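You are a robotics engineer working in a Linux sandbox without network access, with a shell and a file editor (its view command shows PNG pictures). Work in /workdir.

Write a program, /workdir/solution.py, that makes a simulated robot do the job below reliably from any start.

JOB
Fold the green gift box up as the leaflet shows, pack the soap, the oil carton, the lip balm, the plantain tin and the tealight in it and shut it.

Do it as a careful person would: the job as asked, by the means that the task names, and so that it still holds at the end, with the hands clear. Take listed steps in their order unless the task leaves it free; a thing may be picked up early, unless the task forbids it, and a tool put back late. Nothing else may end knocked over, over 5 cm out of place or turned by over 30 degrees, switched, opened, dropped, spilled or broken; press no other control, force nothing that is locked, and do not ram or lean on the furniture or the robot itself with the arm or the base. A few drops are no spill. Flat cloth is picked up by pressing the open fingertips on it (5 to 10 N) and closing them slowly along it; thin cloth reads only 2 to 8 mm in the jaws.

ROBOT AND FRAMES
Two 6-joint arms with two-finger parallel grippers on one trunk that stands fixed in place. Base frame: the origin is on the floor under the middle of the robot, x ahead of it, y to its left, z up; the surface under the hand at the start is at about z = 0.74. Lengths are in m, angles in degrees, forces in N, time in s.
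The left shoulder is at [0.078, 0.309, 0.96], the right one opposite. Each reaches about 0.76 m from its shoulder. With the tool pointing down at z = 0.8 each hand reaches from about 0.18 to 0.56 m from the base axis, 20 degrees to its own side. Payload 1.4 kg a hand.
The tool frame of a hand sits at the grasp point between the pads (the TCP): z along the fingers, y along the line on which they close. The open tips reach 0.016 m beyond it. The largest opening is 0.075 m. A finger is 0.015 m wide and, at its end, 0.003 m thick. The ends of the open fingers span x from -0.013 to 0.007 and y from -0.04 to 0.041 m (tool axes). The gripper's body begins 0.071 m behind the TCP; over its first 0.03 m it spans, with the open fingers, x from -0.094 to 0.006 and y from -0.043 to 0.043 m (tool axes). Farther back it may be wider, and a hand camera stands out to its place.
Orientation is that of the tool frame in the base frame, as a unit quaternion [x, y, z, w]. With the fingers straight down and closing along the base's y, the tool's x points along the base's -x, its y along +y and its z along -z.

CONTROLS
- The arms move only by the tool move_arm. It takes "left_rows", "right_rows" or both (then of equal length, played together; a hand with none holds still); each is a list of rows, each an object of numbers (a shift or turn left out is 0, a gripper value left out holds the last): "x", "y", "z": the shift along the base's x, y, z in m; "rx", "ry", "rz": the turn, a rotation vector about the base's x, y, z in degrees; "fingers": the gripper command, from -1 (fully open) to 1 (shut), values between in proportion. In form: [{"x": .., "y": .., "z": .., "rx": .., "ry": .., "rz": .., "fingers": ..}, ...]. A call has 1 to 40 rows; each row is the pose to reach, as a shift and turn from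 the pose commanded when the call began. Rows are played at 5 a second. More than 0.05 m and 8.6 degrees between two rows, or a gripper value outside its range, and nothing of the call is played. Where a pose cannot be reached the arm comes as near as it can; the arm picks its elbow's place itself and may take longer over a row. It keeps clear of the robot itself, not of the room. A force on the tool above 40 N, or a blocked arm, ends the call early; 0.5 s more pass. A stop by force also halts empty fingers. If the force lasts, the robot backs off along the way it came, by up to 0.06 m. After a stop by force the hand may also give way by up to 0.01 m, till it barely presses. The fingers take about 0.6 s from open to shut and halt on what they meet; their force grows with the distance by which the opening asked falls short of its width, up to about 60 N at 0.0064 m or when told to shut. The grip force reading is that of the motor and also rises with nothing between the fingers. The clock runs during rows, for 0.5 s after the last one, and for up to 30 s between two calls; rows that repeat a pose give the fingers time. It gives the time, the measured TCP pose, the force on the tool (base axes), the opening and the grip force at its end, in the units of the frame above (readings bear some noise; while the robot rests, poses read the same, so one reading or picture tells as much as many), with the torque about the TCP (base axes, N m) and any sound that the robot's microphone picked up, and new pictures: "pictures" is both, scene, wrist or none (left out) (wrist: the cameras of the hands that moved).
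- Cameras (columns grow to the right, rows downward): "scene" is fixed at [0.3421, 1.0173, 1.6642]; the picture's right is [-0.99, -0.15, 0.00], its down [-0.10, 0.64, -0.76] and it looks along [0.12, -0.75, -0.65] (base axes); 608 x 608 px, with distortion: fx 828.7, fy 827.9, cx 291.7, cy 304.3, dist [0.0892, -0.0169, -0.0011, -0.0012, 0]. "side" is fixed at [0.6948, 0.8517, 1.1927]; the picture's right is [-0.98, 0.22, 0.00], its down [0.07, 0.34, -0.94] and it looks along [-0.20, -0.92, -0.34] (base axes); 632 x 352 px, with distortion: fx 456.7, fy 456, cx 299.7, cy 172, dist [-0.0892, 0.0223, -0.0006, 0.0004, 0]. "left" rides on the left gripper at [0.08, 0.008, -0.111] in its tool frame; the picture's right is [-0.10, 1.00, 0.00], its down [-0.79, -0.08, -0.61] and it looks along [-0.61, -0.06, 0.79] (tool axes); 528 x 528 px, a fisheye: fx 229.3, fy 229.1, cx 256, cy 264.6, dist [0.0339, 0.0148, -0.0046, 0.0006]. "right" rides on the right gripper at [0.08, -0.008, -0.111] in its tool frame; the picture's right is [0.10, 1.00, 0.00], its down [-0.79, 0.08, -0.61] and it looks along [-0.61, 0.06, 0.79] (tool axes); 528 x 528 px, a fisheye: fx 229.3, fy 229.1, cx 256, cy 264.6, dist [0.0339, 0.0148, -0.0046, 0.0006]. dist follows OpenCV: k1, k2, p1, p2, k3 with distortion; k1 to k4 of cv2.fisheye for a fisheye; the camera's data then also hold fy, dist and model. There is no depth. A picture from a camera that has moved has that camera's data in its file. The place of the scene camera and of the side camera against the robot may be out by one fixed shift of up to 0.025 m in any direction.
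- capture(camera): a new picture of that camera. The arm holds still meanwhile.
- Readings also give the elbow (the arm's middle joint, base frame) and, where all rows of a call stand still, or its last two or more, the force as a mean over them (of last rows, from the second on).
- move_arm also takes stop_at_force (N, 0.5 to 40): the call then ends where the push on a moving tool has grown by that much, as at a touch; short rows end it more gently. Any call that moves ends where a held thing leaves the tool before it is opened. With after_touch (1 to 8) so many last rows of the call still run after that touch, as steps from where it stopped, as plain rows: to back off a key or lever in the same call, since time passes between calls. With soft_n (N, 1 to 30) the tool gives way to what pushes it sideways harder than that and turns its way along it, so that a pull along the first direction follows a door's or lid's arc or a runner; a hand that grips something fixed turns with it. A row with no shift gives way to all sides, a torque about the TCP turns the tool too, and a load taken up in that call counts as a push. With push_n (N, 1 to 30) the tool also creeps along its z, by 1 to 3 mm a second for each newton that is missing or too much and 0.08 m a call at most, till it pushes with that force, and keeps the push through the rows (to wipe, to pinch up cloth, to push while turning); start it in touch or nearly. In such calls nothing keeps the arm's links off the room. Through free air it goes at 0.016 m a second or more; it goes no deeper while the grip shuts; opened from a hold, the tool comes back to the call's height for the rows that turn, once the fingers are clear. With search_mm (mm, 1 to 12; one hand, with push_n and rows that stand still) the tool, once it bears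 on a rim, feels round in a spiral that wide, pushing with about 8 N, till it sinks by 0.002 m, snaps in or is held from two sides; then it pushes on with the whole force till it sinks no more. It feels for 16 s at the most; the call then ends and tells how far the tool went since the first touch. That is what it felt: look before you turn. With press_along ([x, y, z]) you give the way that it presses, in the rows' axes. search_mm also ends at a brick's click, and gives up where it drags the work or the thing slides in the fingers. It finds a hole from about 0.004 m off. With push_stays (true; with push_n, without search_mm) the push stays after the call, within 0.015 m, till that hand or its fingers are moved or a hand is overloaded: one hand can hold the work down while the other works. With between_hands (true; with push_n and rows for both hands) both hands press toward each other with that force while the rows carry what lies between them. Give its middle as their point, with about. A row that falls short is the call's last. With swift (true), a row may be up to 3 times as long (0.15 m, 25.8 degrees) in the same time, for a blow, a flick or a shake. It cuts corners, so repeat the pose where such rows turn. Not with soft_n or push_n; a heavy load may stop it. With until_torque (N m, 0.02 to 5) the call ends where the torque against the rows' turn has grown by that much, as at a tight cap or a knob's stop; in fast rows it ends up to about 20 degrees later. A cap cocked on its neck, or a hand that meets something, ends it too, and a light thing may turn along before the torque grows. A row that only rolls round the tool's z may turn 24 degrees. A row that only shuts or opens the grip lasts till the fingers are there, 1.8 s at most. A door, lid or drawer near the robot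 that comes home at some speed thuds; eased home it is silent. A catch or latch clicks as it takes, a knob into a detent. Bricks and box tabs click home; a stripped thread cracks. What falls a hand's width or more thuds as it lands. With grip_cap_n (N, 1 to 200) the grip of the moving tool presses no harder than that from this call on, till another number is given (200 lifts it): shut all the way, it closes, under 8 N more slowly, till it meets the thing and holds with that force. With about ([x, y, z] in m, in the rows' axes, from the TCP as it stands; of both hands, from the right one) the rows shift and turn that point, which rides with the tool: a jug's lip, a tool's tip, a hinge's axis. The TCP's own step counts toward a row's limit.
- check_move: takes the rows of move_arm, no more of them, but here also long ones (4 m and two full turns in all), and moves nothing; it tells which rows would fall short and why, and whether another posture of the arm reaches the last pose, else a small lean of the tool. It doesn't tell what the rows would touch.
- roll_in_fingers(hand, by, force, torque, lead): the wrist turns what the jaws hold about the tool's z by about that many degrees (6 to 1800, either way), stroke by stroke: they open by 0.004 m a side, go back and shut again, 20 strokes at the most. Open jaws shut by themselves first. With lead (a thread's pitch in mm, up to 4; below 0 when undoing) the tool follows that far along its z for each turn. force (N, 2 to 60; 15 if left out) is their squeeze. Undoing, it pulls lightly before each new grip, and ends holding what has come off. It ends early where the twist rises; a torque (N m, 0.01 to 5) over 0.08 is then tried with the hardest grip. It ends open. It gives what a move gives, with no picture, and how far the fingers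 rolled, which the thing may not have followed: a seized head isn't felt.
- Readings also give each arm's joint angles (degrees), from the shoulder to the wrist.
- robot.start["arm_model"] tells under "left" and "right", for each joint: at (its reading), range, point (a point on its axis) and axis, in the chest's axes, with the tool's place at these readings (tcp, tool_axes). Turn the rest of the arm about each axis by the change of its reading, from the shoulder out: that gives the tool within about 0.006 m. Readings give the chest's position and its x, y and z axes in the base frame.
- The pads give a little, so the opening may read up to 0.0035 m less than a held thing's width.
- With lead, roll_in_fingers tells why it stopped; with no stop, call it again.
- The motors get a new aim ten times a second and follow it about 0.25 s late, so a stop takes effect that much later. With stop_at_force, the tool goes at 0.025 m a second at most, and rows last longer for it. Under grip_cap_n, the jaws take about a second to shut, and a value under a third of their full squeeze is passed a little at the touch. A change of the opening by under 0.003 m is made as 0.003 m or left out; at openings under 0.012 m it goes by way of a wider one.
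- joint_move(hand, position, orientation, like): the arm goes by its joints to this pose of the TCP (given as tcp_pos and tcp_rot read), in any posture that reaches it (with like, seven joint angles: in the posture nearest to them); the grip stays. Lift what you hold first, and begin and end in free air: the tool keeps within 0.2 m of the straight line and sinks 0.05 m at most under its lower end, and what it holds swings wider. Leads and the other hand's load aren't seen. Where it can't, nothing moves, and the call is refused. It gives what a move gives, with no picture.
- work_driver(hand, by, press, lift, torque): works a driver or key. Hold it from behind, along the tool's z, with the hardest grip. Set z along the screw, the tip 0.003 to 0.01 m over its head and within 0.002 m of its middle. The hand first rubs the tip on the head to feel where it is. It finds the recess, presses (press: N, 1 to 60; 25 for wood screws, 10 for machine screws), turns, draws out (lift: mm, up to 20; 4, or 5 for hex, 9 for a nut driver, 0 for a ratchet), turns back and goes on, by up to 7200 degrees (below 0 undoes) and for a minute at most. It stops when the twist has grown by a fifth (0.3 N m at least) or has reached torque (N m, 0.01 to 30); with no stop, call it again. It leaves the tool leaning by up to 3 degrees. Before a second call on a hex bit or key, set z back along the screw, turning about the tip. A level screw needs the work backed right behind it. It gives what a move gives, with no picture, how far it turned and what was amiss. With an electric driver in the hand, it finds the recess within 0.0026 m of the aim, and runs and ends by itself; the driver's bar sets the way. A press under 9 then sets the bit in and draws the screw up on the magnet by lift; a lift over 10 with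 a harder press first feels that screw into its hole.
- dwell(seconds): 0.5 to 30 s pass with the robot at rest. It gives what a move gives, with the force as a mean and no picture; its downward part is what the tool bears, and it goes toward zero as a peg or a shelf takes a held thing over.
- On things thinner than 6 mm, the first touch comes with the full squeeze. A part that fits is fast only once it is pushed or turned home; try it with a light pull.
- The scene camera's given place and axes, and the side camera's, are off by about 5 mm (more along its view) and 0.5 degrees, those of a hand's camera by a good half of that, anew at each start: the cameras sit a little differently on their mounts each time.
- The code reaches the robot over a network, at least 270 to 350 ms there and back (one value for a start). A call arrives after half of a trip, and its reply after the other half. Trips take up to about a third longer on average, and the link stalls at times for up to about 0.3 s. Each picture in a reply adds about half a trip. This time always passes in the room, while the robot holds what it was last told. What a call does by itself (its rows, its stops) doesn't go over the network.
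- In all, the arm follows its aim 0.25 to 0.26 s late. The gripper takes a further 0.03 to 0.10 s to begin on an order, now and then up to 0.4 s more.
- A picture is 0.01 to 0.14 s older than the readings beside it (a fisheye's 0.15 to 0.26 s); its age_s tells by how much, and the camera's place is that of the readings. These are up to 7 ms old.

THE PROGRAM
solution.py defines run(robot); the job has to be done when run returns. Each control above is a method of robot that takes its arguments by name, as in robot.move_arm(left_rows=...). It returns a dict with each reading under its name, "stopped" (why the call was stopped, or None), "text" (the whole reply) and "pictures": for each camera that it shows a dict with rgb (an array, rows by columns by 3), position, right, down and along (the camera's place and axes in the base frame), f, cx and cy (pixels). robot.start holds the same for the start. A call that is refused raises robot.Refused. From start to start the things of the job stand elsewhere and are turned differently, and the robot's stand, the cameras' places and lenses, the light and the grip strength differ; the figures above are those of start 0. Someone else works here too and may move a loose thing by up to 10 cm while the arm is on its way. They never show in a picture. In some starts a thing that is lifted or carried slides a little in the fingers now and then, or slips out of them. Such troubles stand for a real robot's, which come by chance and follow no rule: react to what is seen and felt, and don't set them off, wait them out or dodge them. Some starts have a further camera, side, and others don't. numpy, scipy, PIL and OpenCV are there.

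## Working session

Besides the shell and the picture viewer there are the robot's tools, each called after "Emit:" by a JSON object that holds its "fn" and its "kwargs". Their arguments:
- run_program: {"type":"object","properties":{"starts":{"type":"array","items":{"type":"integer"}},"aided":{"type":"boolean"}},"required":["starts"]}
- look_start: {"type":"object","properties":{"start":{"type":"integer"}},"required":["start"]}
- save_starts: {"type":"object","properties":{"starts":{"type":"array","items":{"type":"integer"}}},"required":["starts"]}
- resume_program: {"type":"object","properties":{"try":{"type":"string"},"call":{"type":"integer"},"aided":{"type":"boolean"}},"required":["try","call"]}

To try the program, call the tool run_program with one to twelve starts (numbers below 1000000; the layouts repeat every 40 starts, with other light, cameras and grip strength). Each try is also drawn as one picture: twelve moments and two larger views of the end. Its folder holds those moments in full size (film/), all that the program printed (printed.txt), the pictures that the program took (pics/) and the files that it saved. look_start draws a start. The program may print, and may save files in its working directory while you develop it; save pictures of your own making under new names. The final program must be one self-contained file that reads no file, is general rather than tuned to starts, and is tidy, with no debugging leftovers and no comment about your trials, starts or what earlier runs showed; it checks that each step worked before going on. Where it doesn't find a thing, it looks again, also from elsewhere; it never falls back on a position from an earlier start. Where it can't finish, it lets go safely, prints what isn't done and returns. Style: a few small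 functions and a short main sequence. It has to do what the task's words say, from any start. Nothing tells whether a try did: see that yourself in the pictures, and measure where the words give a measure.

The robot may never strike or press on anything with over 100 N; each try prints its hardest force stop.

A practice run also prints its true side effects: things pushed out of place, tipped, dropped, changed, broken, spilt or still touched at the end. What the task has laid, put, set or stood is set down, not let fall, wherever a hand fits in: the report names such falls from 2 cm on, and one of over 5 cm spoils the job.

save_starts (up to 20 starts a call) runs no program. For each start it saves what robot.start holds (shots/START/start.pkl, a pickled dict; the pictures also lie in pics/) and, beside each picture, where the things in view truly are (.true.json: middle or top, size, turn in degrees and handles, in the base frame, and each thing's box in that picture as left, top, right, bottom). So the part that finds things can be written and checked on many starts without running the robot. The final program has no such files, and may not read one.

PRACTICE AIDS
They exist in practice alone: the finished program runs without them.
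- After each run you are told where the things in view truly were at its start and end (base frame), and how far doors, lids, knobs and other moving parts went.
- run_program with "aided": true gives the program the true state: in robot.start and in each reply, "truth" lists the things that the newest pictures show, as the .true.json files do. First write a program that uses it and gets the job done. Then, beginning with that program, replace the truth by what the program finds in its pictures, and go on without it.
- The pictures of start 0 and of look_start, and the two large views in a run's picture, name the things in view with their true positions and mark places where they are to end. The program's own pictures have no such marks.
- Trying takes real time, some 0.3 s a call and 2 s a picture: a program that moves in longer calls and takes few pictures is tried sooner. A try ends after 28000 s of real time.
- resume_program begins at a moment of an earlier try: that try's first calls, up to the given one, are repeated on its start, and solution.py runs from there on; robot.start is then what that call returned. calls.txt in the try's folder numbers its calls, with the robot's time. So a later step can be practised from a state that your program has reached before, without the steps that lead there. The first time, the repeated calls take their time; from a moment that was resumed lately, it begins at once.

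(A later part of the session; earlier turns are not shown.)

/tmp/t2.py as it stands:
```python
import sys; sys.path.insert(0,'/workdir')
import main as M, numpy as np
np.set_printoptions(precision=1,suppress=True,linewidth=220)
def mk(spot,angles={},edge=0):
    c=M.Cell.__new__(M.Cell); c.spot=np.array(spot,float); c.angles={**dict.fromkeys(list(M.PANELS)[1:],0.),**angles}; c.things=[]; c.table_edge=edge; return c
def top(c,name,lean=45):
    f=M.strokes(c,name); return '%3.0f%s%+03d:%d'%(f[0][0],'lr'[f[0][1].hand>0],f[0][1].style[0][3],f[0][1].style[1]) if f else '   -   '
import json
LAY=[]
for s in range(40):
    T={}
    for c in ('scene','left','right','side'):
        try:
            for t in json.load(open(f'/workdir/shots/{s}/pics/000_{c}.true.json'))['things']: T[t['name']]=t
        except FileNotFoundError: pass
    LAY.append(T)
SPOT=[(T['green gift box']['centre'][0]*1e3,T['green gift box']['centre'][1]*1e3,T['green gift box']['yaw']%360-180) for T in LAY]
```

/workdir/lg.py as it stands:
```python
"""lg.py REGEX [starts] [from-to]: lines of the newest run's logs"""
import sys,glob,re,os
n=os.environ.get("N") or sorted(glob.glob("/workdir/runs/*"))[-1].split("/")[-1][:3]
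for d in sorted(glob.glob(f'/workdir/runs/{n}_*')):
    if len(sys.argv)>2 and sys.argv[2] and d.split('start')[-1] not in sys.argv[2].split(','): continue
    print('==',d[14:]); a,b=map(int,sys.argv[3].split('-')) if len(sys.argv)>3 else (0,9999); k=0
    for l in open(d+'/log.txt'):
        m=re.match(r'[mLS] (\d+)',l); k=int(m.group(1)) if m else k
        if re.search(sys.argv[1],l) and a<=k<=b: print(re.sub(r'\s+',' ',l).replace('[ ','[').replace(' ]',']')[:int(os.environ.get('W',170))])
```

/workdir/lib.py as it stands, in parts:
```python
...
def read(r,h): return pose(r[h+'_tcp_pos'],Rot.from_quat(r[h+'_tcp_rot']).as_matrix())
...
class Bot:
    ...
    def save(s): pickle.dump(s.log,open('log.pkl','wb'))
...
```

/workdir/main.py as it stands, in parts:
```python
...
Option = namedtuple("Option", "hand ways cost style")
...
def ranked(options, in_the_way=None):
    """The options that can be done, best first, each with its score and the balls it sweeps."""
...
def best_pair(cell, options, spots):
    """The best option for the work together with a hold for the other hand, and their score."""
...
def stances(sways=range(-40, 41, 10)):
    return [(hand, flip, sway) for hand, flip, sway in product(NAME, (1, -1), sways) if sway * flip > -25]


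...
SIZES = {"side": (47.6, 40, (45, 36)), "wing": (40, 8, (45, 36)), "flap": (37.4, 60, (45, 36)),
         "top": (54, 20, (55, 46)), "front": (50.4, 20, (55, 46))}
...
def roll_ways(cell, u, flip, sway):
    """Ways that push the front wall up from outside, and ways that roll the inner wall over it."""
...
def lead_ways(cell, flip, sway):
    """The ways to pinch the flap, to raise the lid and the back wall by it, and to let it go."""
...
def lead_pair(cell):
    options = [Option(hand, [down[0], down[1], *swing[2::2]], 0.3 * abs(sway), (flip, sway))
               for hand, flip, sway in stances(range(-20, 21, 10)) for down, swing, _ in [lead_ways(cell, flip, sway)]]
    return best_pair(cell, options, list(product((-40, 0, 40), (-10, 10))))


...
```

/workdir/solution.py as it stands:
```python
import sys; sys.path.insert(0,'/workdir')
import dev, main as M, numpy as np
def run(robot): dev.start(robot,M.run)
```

```bash
cd /workdir; W=150 python3 lg.py '^[mL]' 34 321-353 | sed 's/move<guide//; s/move<//; s/err.*BAD/BAD/; s/STOP.*/STOP/'; W=150 python3 lg.py '^[mL]' 24 386-422 | sed 's/move<guide//; s/move<//; s/err.*BAD/BAD/; s/STOP.*/STOP/'
```

```text
== 074_start34
m 321 t739 travel r (-86 -449 204) e(3 3 -0) w75 g0 
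m 322 t744 travel r (-12 -62 68) e(12 7 12) w0 g41 
L 325 approach<pin r [157, 200] d[-0.5 -0.3 0.5] BAD ffe:90/82 
m 326 t751 pin r (-3 -54 3) e(3 -1 0) w0 g41 box(377 4 -1) 
m 327 t755 travel l (-9 107 73) e(9 -2 4) w75 g0 
L 330 approach<lock_front l [79, 200] d[0.4 -1.4 0.5] BAD ffe:90/82 
m 331 t760 lock_front l (-3 102 38) e(3 -2 3) w75 g0 box(379 5 -1) 
m 332 t761 settle<lock_front l (5 100 42) e(-5 -0 -1) w75 g0 
m 333 t763  l (-0 73 35) e(0 -1 1) w75 g0 
m 334 t764  l (-2 63 42) e(2 -1 1) w75 g0 front=40 
m 335 t765  l (-2 57 50) e(3 -1 -0) w75 g0 front=51 
m 336 t767  l (-2 53 52) e(4 -3 0) w75 g1 front=57 
m 337 t768  l (-2 48 54) e(5 -3 -0) w75 g0 nfe=88 top=87 front=68 ffe=87 
m 338 t769  l (-2 42 55) e(6 -1 -4) w75 g0 nfe=99 top=81 front=80 ffe=98 
m 339 t770  l (-1 37 55) e(6 2 -7) w75 g0 nfe=110 top=76 front=90 ffe=108 
m 340 t772  l (-2 42 49) e(7 3 -7) w61 g1 
m 341 t773  l (-2 50 41) e(8 3 -8) w43 g2 ns=86 top=80 inner=3 
m 342 t774  l (-1 51 37) e(8 3 -6) w40 g0 nfe=108 ns=90 top=90 
m 343 t776  l (-1 51 38) e(9 3 -10) w37 g4 top=92 STOP
m 344 t778 after_stop<move r (-10 -61 3) e(0 -3 0) w0 g41 
m 345 t780  l (-1 52 36) e(9 3 -8) w37 g2 ffe=106 
m 346 t781  l (-1 52 38) e(9 4 -13) w34 g13 inner=7 
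m 347 t783  l (-1 51 39) e(10 6 -20) w32 g17 nfe=105 inner=10 
m 348 t784  l (-1 51 40) e(10 9 -27) w31 g25 top=90 inner=12 
m 349 t786  l (-1 51 41) e(9 12 -32) w30 g26 inner=17 ffe=104 
m 350 t787 lock_front l (0 49 41) e(-0 4 -27) w35 g5 nfe=102 
m 351 t789 settle<lock_front l (-0 50 40) e(0 3 -26) w35 g4 inner=20 
m 352 t790 settle<lock_front l (1 52 3) e(-1 1 11) w34 g0 nfe=91 top=99 inner=51 ffe=91 STOP
m 353 t793 after_stop<settle r (-9 -61 2) e(-1 -3 1) w0 g40 
== 074_start24
m 386 t900 travel r (-13 -61 69) e(13 5 11) w0 g46 
L 389 approach<pin r [178, 205] d[-1.5 -1.2 0.] BAD top:96/82 inner:-2/12 nfe:89/83 ffe:87/82 
m 390 t907 pin r (-3 -52 3) e(3 -3 -0) w0 g46 box(389 -5 -1) 
m 391 t910 travel l (-9 107 69) e(9 -0 4) w75 g0 
L 394 approach<lock_front l [151, 190] d[-0.9 -1.7 -0.] BAD top:95/82 inner:-3/12 nfe:89/82 ffe:87/82 
m 395 t915 lock_front l (-2 105 33) e(2 -4 3) w75 g0 
m 396 t916 settle<lock_front l (0 101 36) e(-0 0 1) w75 g0 
m 397 t918  l (-4 75 31) e(4 -2 3) w75 g0 
m 398 t919  l (-1 68 38) e(3 -5 3) w75 g1 front=31 
m 399 t921  l (-1 55 49) e(4 -1 2) w75 g2 tilt2 front=46 
m 400 t922  l (-1 52 52) e(5 -3 2) w75 g2 tilt3 back=3 front=49 
m 401 t923  l (-2 50 53) e(5 -6 3) w75 g2 tilt4 
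m 402 t925  l (-2 46 50) e(6 -7 4) w75 g2 tilt3 front=56 
m 403 t926  l (-2 45 49) e(7 -10 4) w75 g2 tilt3 
m 404 t927  l (-2 47 42) e(8 -10 7) w62 g3 nfe=85 ns=82 front=66 ffe=85 
m 405 t929  l (-1 56 32) e(8 -13 12) w52 g28 box(391 -5 -1) back=0 ns=88 inner=20 top=91 front=52 
m 406 t930  l (-1 54 31) e(9 -14 15) w52 g27 nfe=90 front=55 ffe=90 
m 407 t931  l (-2 53 31) e(10 -14 16) w52 g25 nfe=96 inner=25 front=58 ffe=96 
m 408 t933  l (-1 51 33) e(10 -10 11) w51 g28 tilt2 back=2 nfe=113 inner=31 top=84 front=61 ffe=113 
m 409 t934  l (-2 49 36) e(12 -6 6) w51 g26 tilt4 nfe=124 inner=36 top=79 front=64 ffe=125 
m 410 t935  l (-2 47 37) e(13 -0 -0) w51 g26 box(391 -5 -2) tilt5 back=5 nfe=129 ns=91 front=66 ffe=129 
m 411 t936  l (-2 48 37) e(14 6 -6) w51 g26 tilt5 
m 412 t938 lock_front l (-1 52 24) e(1 1 -10) w52 g32 tilt2 back=2 nfe=132 front=71 ffe=132 
m 413 t939 settle<lock_front l (-1 51 20) e(1 2 -6) w45 g58 inner=105 top=6 front=79 
m 414 t941 settle<lock_front l (1 54 20) e(-1 -1 -6) w45 g58 
m 415 t943 lock_front l (1 54 21) e(-1 2 -7) w45 g57 
m 416 t946 lock_front l (-1 60 18) e(1 3 -4) w45 g57 nfe=102 inner=107 top=14 front=69 ffe=102 
m 417 t947 lock_front l (-0 60 19) e(1 3 -5) w45 g57 
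m 418 t949 lock_front l (-1 55 71) e(1 8 14) w45 g57 box(392 -6 0) tilt22 back=22 nfe=85 ns=87 top=11 front=50 ffe=85 
L 421 lock_front<run_step l [89, 92] d[-1.3 3.6 -0.2] BAD front:69/50 top:65/11 inner:20/107 back:-0/22 ns:82/87 nf
m 422 t957 travel l (-113 456 207) e(3 -3 -3) w75 g0 box(392 -1 0) back=6 nfe=83 ns=84 front=43 
```

```bash
cd /workdir; cat > /tmp/q1.py <<'E'
exec(open('/tmp/t2.py').read())
from itertools import product
for lean in (50,57):
    M.SIZES['side']=(47.6,40,(lean,))
    print('lean',lean)
    for x in (370,400,420,460):
        print(x,[top(mk((x,0,0),{'near side':70}),'near side'),top(mk((x,0,0),{'near side':84,'far side':70}),'far side'),top(mk((x,0,0),{'near side':70,'far side':84}),'near side')])
A={'near side':85,'far side':85,**{f'{a} {b} ear':82 for a in('near','far') for b in('front','back')},'top':75,'front':25}
for x in (370,385):
  c=mk((x,0,0),A)
  opts=[]
  for (hand,flip,sway),u in product(M.stances(range(-20,21,10)),(-20,0,20)):
        at,raising,rolling=M.roll_ways(c,u,flip,sway)
        opts.append(M.Option(hand,[raising(25,out=15),raising(90),rolling(95),at(68,14,0,34,M.OUTER)],0.4*abs(sway)+0.1*abs(u),(u,flip,sway)))
  for v in (-55,-40,-30,-20,-10):
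    s,w,h=M.best_pair(c,opts,[(u,v) for u in (-70,-50,0,50,70)]); print(x,v,round(s) if w else None,w and (w.hand,w.style,h.style[0],np.round(h.style[1][:,2],2)))
A.update(front=90,top=86,inner=93,flap=58,**{'near wing':86,'far wing':86})
for x,y in product((370,400,430,460),(0,35,70)):
    c=mk((x,y,0),A)
    o=[M.Option(hand,[down[0],down[1],*swing[2::2]],0.3*abs(sway),(flip,sway)) for hand,flip,sway in M.stances(range(-20,21,10)) for down,swing,_ in [M.lead_ways(c,flip,sway)]]
    r=M.ranked(o); s,w,h=M.lead_pair(c); print(x,y,[(round(a),b.hand,b.style) for a,b,_ in r[:2]],round(s) if w else None,w and h.style[0])
E
python3 /tmp/q1.py
```

```text
lean 50
370 ['  9l+30:50', ' 19l-10:50', '  9l+30:50']
400 ['  5l+30:50', ' 14l-20:50', '  5l+30:50']
420 ['  2l+40:50', '  9l-30:50', '  2l+40:50']
460 ['   -   ', ' -1l-40:50', '   -   ']
lean 57
370 [' -2r-30:57', ' 11l-10:57', ' -2r-30:57']
400 [' -6l+40:57', '  7l-20:57', ' -6l+40:57']
420 ['   -   ', '  4l-20:57', '   -   ']
460 ['   -   ', ' -8l-40:57', '   -   ']
370 -55 25 (-1, (0, -1, 0), (0, -55), array([ 0.5,  0.4, -0.7]))
370 -40 23 (-1, (0, -1, 0), (0, -40), array([ 0.5,  0.4, -0.7]))
370 -30 16 (-1, (0, -1, 0), (0, -30), array([ 0.5,  0.4, -0.7]))
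370 -20 10 (-1, (20, -1, 0), (-70, -20), array([ 0.1,  0.7, -0.7]))
370 -10 6 (-1, (20, -1, 0), (-50, -10), array([ 0.5,  0.1, -0.9]))
385 -55 25 (-1, (0, -1, 0), (0, -55), array([ 0.5,  0.4, -0.7]))
385 -40 21 (-1, (0, -1, 0), (0, -40), array([ 0.5,  0.4, -0.7]))
385 -30 15 (-1, (0, -1, 0), (0, -30), array([ 0.5,  0.4, -0.7]))
385 -20 10 (-1, (20, -1, 0), (-70, -20), array([ 0.1,  0.7, -0.7]))
385 -10 6 (-1, (20, -1, 0), (-50, -10), array([ 0.5,  0.1, -0.9]))
370 0 [(22, 1, (-1, -20)), (8, 1, (-1, -10))] 19 (40, -10)
370 35 [(17, 1, (-1, -20))] 15 (40, -10)
370 70 [(3, 1, (-1, -20))] 2 (-40, 10)
400 0 [(22, 1, (-1, -20)), (3, 1, (-1, -10))] 17 (40, -10)
400 35 [(15, 1, (-1, -20))] 12 (40, -10)
400 70 [(-1, 1, (-1, -20))] -2 (-40, 10)
430 0 [(22, 1, (-1, -20))] 15 (0, -10)
430 35 [(11, 1, (-1, -20))] 8 (-40, -10)
430 70 [] None None
460 0 [(20, 1, (-1, -20))] 16 (0, -10)
460 35 [(2, 1, (-1, -20))] 2 (-40, 10)
460 70 [] None None
```

```bash
cd /workdir; W=150 python3 lg.py 'squash|^K|box\(|^L.*stroke' 34 612-670 | sed 's/move<//; s/err.*BAD/BAD/; s/STOP.*/STOP/; s/err.*//'; W=150 python3 lg.py 'squash|tip_front|^K' 34 220-320 | sed 's/move<//; s/STOP.*/STOP/'
```

```text
== 074_start34
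L 615 approach<next_stroke r [216, 215] d[1.8 -2.6 0.4] BAD top:83/86 nfe:85/90 fs:93/89 
L 625 stroke<next_stroke r [217, 183] d[1.4 -2.7 0.2] BAD top:81/86 nfe:85/90 fs:93/89 
K flap r lean45 sway0 0->18 
m 629 t1388 squash r (-39 -226 15) e(9 8 1) w42 g2 box(402 14 2) flap=66 
m 631 t1393 stroke r (-33 -248 26) e(2 6 -0) w74 g0 box(402 22 1) flap=38 
L 635 stroke<next_stroke r [215, 154] d[0.7 -2.7 0.1] BAD top:80/86 nfe:84/90 fs:93/89 
K flap r lean45 sway0 18->37 
m 639 t1406 squash r (-37 -229 12) e(7 12 -2) w44 g4 box(402 32 1) flap=63 
m 641 t1410 stroke r (-32 -247 23) e(2 4 1) w75 g0 box(402 40 0) flap=38 
L 645 stroke<next_stroke r [212, 149] d[1. -3. 0.1] BAD top:80/86 nfe:84/90 fs:93/89 
K flap r lean45 sway0 37->37 
m 649 t1424 squash r (-38 -220 12) e(8 5 -1) w37 g0 
m 651 t1428 stroke r (-33 -248 24) e(3 6 1) w75 g0 box(402 38 0) 
L 655 stroke<next_stroke r [203, 151] d[0.8 -2.6 -0.] BAD top:78/86 nfe:83/90 fs:93/89 
K flap r lean45 sway0 37->38 
L 659 approach<next_stroke r [214, 201] d[0.8 -2.7 0.] BAD top:78/86 nfe:83/90 
m 663 t1447 squash r (-5 -217 12) e(5 4 -2) w30 g0 flap=116 
L 669 stroke<next_stroke r [200, 203] d[0.6 -2.3 -0.1] BAD top:77/86 nfe:83/90 
K flap r lean45 sway10 37->67 
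S 670 t1457 crease flap box(402 37 0) nbe=80 nw=84 nfe=90 ns=89 top=86 front=89 inner=93 flap=66 fw=92 fbe=80 fs=89 ffe=90 
== 074_start34
K top l lean55 sway10 -0->10 
K top r lean55 sway10 10->11 
m 249 t577 squash r (-22 120 16) e(2 -17 -10) w48 g10 box(373 -12 0) top=51 inner=14 
K top r lean46 sway10 11->24 
m 259 t597 squash r (-24 102 6) e(4 -2 2) w18 g0 top=119 inner=11 
K top r lean46 sway10 24->70 
m 269 t617 squash r (-23 70 4) e(3 3 4) w16 g0 box(378 -8 -1) nfe=96 ns=81 top=156 inner=7 ffe=96 
K top r lean46 sway10 70->94 
m 285 t652 tip_front r (-21 85 -1) e(1 3 4) w62 g13 top=96 
m 286 t661 tip_front r (-20 74 13) e(0 3 10) w42 g8 box(381 -10 -1) nfe=86 top=115 front=34 inner=-2 ffe=84 
K front r lean46 sway0 -0->14 
m 313 t717 tip_front r (-21 84 -1) e(1 3 4) w61 g11 
m 314 t725 tip_front r (-21 75 15) e(1 2 8) w44 g12 box(367 -6 0) nfe=87 front=61 ffe=85 
K front r lean46 sway0 14->25 
```

```bash
cd /workdir; ls v pics old | head -40; ls -la pics | head; grep -il leaflet *.py old/* 2>/dev/null; ls runs/003_start3/pics runs/004_start3/pics | head -30
```

```text
old:

pics:

v:
a.png
a90.png
a94.png
total 8
drwxr-xr-x  2 agent agent 4096 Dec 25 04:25 .
drwxr-xr-x 10 agent agent 4096 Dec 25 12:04 ..
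runs/003_start3/pics:
000_left.json
000_left.png
000_right.json
000_right.png
000_scene.json
000_scene.png
000_side.json
000_side.png
002_right.json
002_right.png
002_scene.json
002_scene.png
003_right.json
003_right.png
004_right.json
004_right.png
006_right.json
006_right.png
007_right.json
007_right.png
008_left.json
008_left.png
008_scene.json
008_scene.png

runs/004_start3/pics:
000_left.json
000_left.png
000_right.json
```

```bash
cd /workdir; python3 - <<'E'
from PIL import Image
import glob
fs=sorted(glob.glob('runs/003_start3/pics/*_right.png'))[1:6]
W=Image.new('RGB',(528*3,528*2))
for k,f in enumerate(fs): W.paste(Image.open(f),(528*(k%3),528*(k//3)))
W.resize((1188,792)).save('v/a.png'); print(fs)
E
```

```text
['runs/003_start3/pics/002_right.png', 'runs/003_start3/pics/003_right.png', 'runs/003_start3/pics/004_right.png', 'runs/003_start3/pics/006_right.png', 'runs/003_start3/pics/007_right.png']
```

View /workdir/v/a.png

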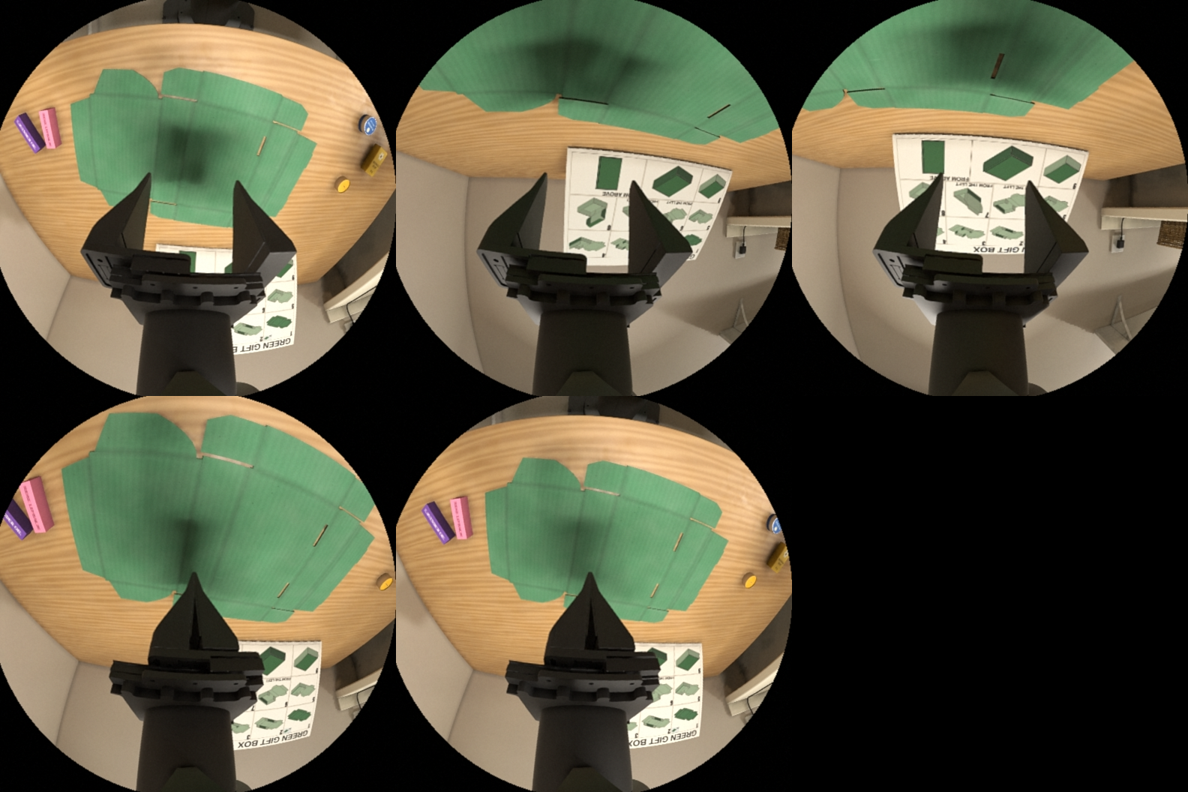

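```bash
cd /workdir; python3 - <<'E'
import cv2,numpy as np,glob
best=[]
for f in glob.glob('shots/*/pics/000_s*.png'):
    im=cv2.imread(f); b=im.astype(int); m=((b.min(2)>150)&(b.max(2)-b.min(2)<45)).astype(np.uint8)
    m=cv2.morphologyEx(m,cv2.MORPH_OPEN,np.ones((2,2),np.uint8))
    cs,h=cv2.findContours(m,cv2.RETR_CCOMP,cv2.CHAIN_APPROX_SIMPLE)
    for c in cs:
        a=cv2.contourArea(c)
        if a<6000: continue
        mk=cv2.fillPoly(np.zeros(m.shape,np.uint8),[c],1); g=((b[...,1]-b[...,2]>8)&(mk>0)).sum()
        if g>0.08*a: best.append((a,f,cv2.boundingRect(c)))
best.sort(reverse=True); print(best[:6])
out=[]
for a,f,(x,y,w,h) in best[:2]:
    im=cv2.imread(f)[y:y+h,x:x+w]; s=760/h; out.append(cv2.resize(im,(int(w*s),760),interpolation=cv2.INTER_CUBIC))
cv2.imwrite('v/a.png',np.hstack(out))
E
```

```text
[(51700.5, 'shots/30/pics/000_scene.png', (0, 21, 297, 318)), (49643.0, 'shots/39/pics/000_side.png', (0, 104, 632, 248)), (39188.5, 'shots/20/pics/000_scene.png', (0, 306, 231, 302)), (37459.0, 'shots/39/pics/000_scene.png', (0, 401, 347, 207)), (36408.5, 'shots/25/pics/000_scene.png', (0, 38, 231, 278)), (35645.5, 'shots/32/pics/000_scene.png', (0, 49, 195, 307))]
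```

View /workdir/v/a.png

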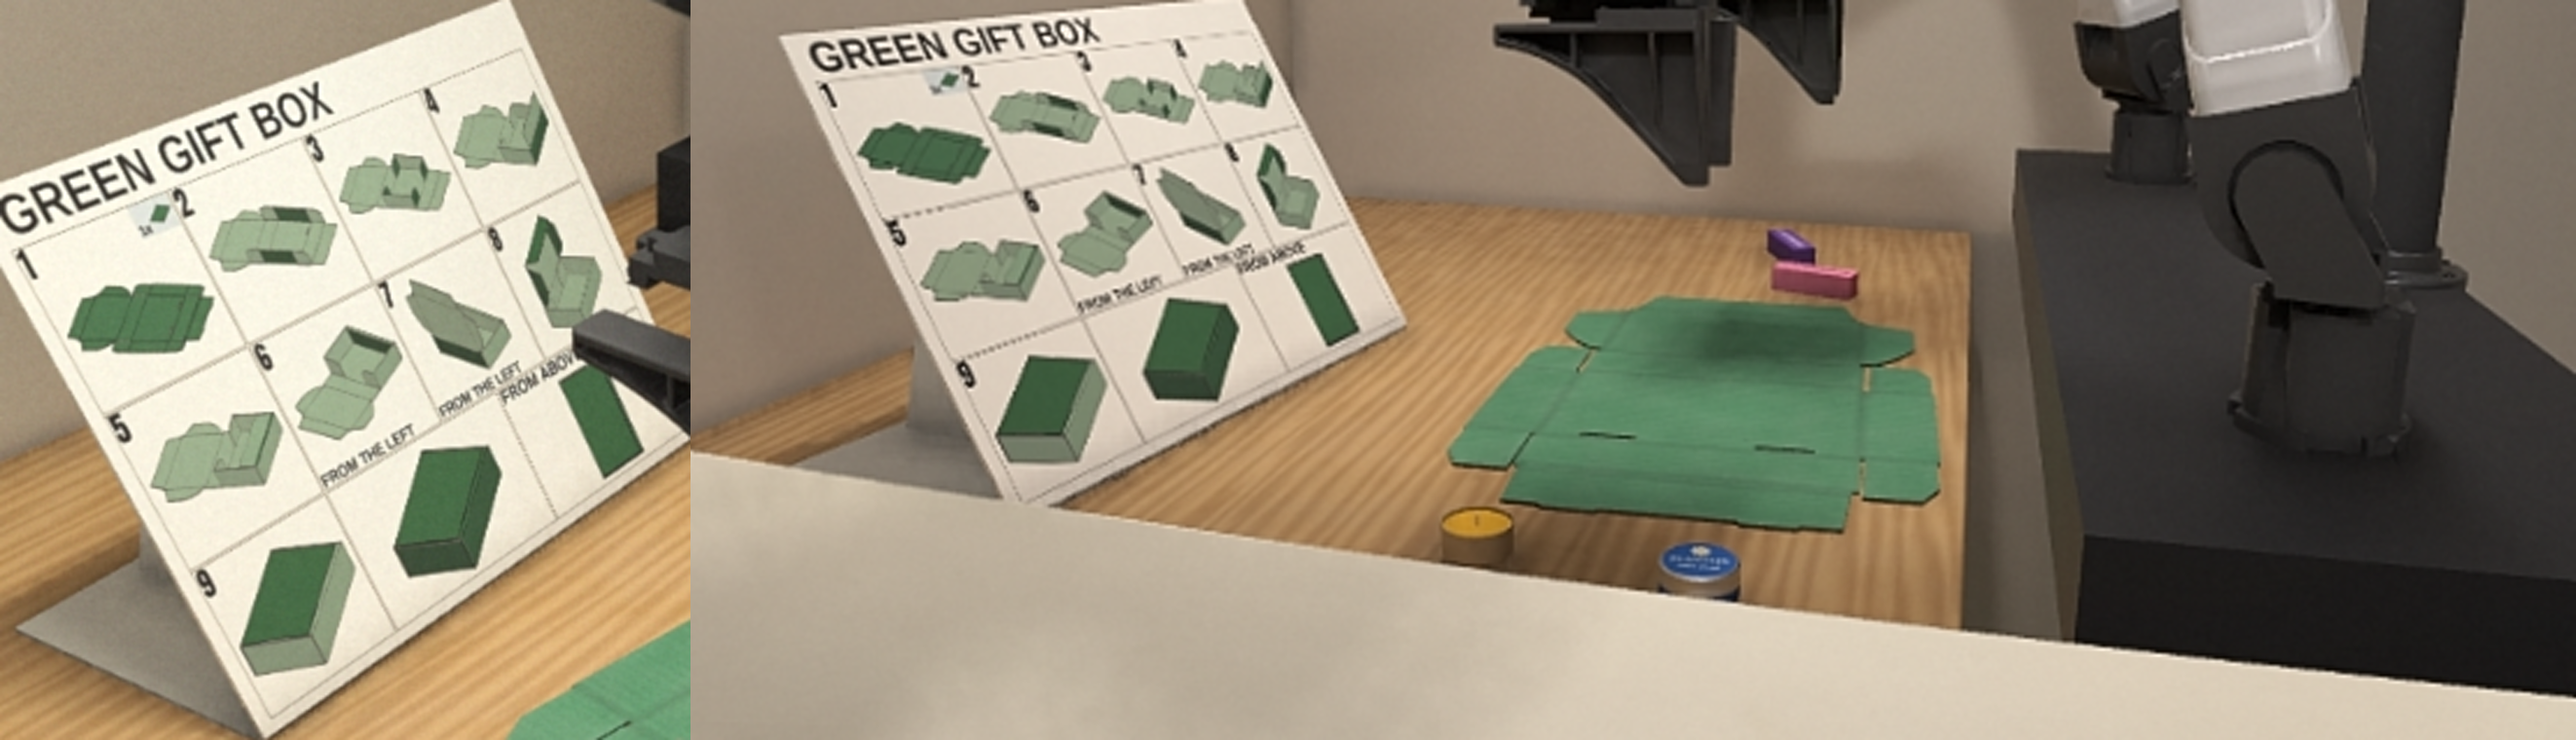

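```bash
cd /workdir; cat runs/068_start34/solution.py | cut -c1-220 | head -50; cut -c1-170 runs/068_start34/log.txt | sed -E 's/\[0\.[0-9]+, -?0\.[0-9]+\]//; s/(bear.|fear.|side.|front|top|inner)=[-0-9]+//g; s/ +/ /g' | tail -28
```

```text
import sys; sys.path.insert(0,'/workdir')
from steps import *
def run(robot): start(robot,exp)
def exp(b):
    shut(b)
resumed /workdir/runs/067_start34/snaps.pkl 357
 settle left [ 2.3 11.2 -1. ]
 settle left [-0.5 -4.6 -5.3]
360 t1170 tuck l [ 0.6 49.5 71.7] F [ 0. 0. -3.] 176.0 0 wing-=87 back=87 lid=75 flap=115 wing+=85 b
361 t1172 down r [ -4.7 -10.2 69.2] F [-7. -6. 8.] 176.0 0 wing-=88 back=86 lid=81 flap=110 wing+=8
362 t1173 down r [-5. -4.9 55.2] F [-8. -4. 5.] 176.0 0 wing-=88 back=90 lid=92 flap=88 wing+=85 bea
365 t1180 down r [-5.4 -4.8 53.9] F [-7. -6. 9.] 176.0 0 wing-=88 back=90 lid=93 flap=88 wing+=85 bea
366 t1181 down r [-5.5 -5.1 53.1] F [-7. -7. 12.] 176.0 0 wing-=88 back=90 lid=92 flap=88 wing+=85 bea
367 t1183 down r [-5.6 -5.5 51.6] F [-5. -5. 18.] 176.0 0 wing-=88 back=91 lid=92 flap=88 wing+=85 bea
369 t1186 up r [ -2.7 -19.4 81.6] F [ 7. 4. -1.] 176.0 0 wing-=88 back=85 lid=72 flap=87 wing+=88 b
371 t1191 end r [-101.1 -434.5 204.3] [-135.4 -501.2 204.1] F [ 5. -3. 1.] 177.0 0 wing-=87 back=85 lid=56 in
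373 t1202 end r [-102.9 -434.6 204. ] [-137.1 -501.4 204. ] F [ 5. -2. 2.] 177.0 0 wing-=87 back=85 lid=56 in
```

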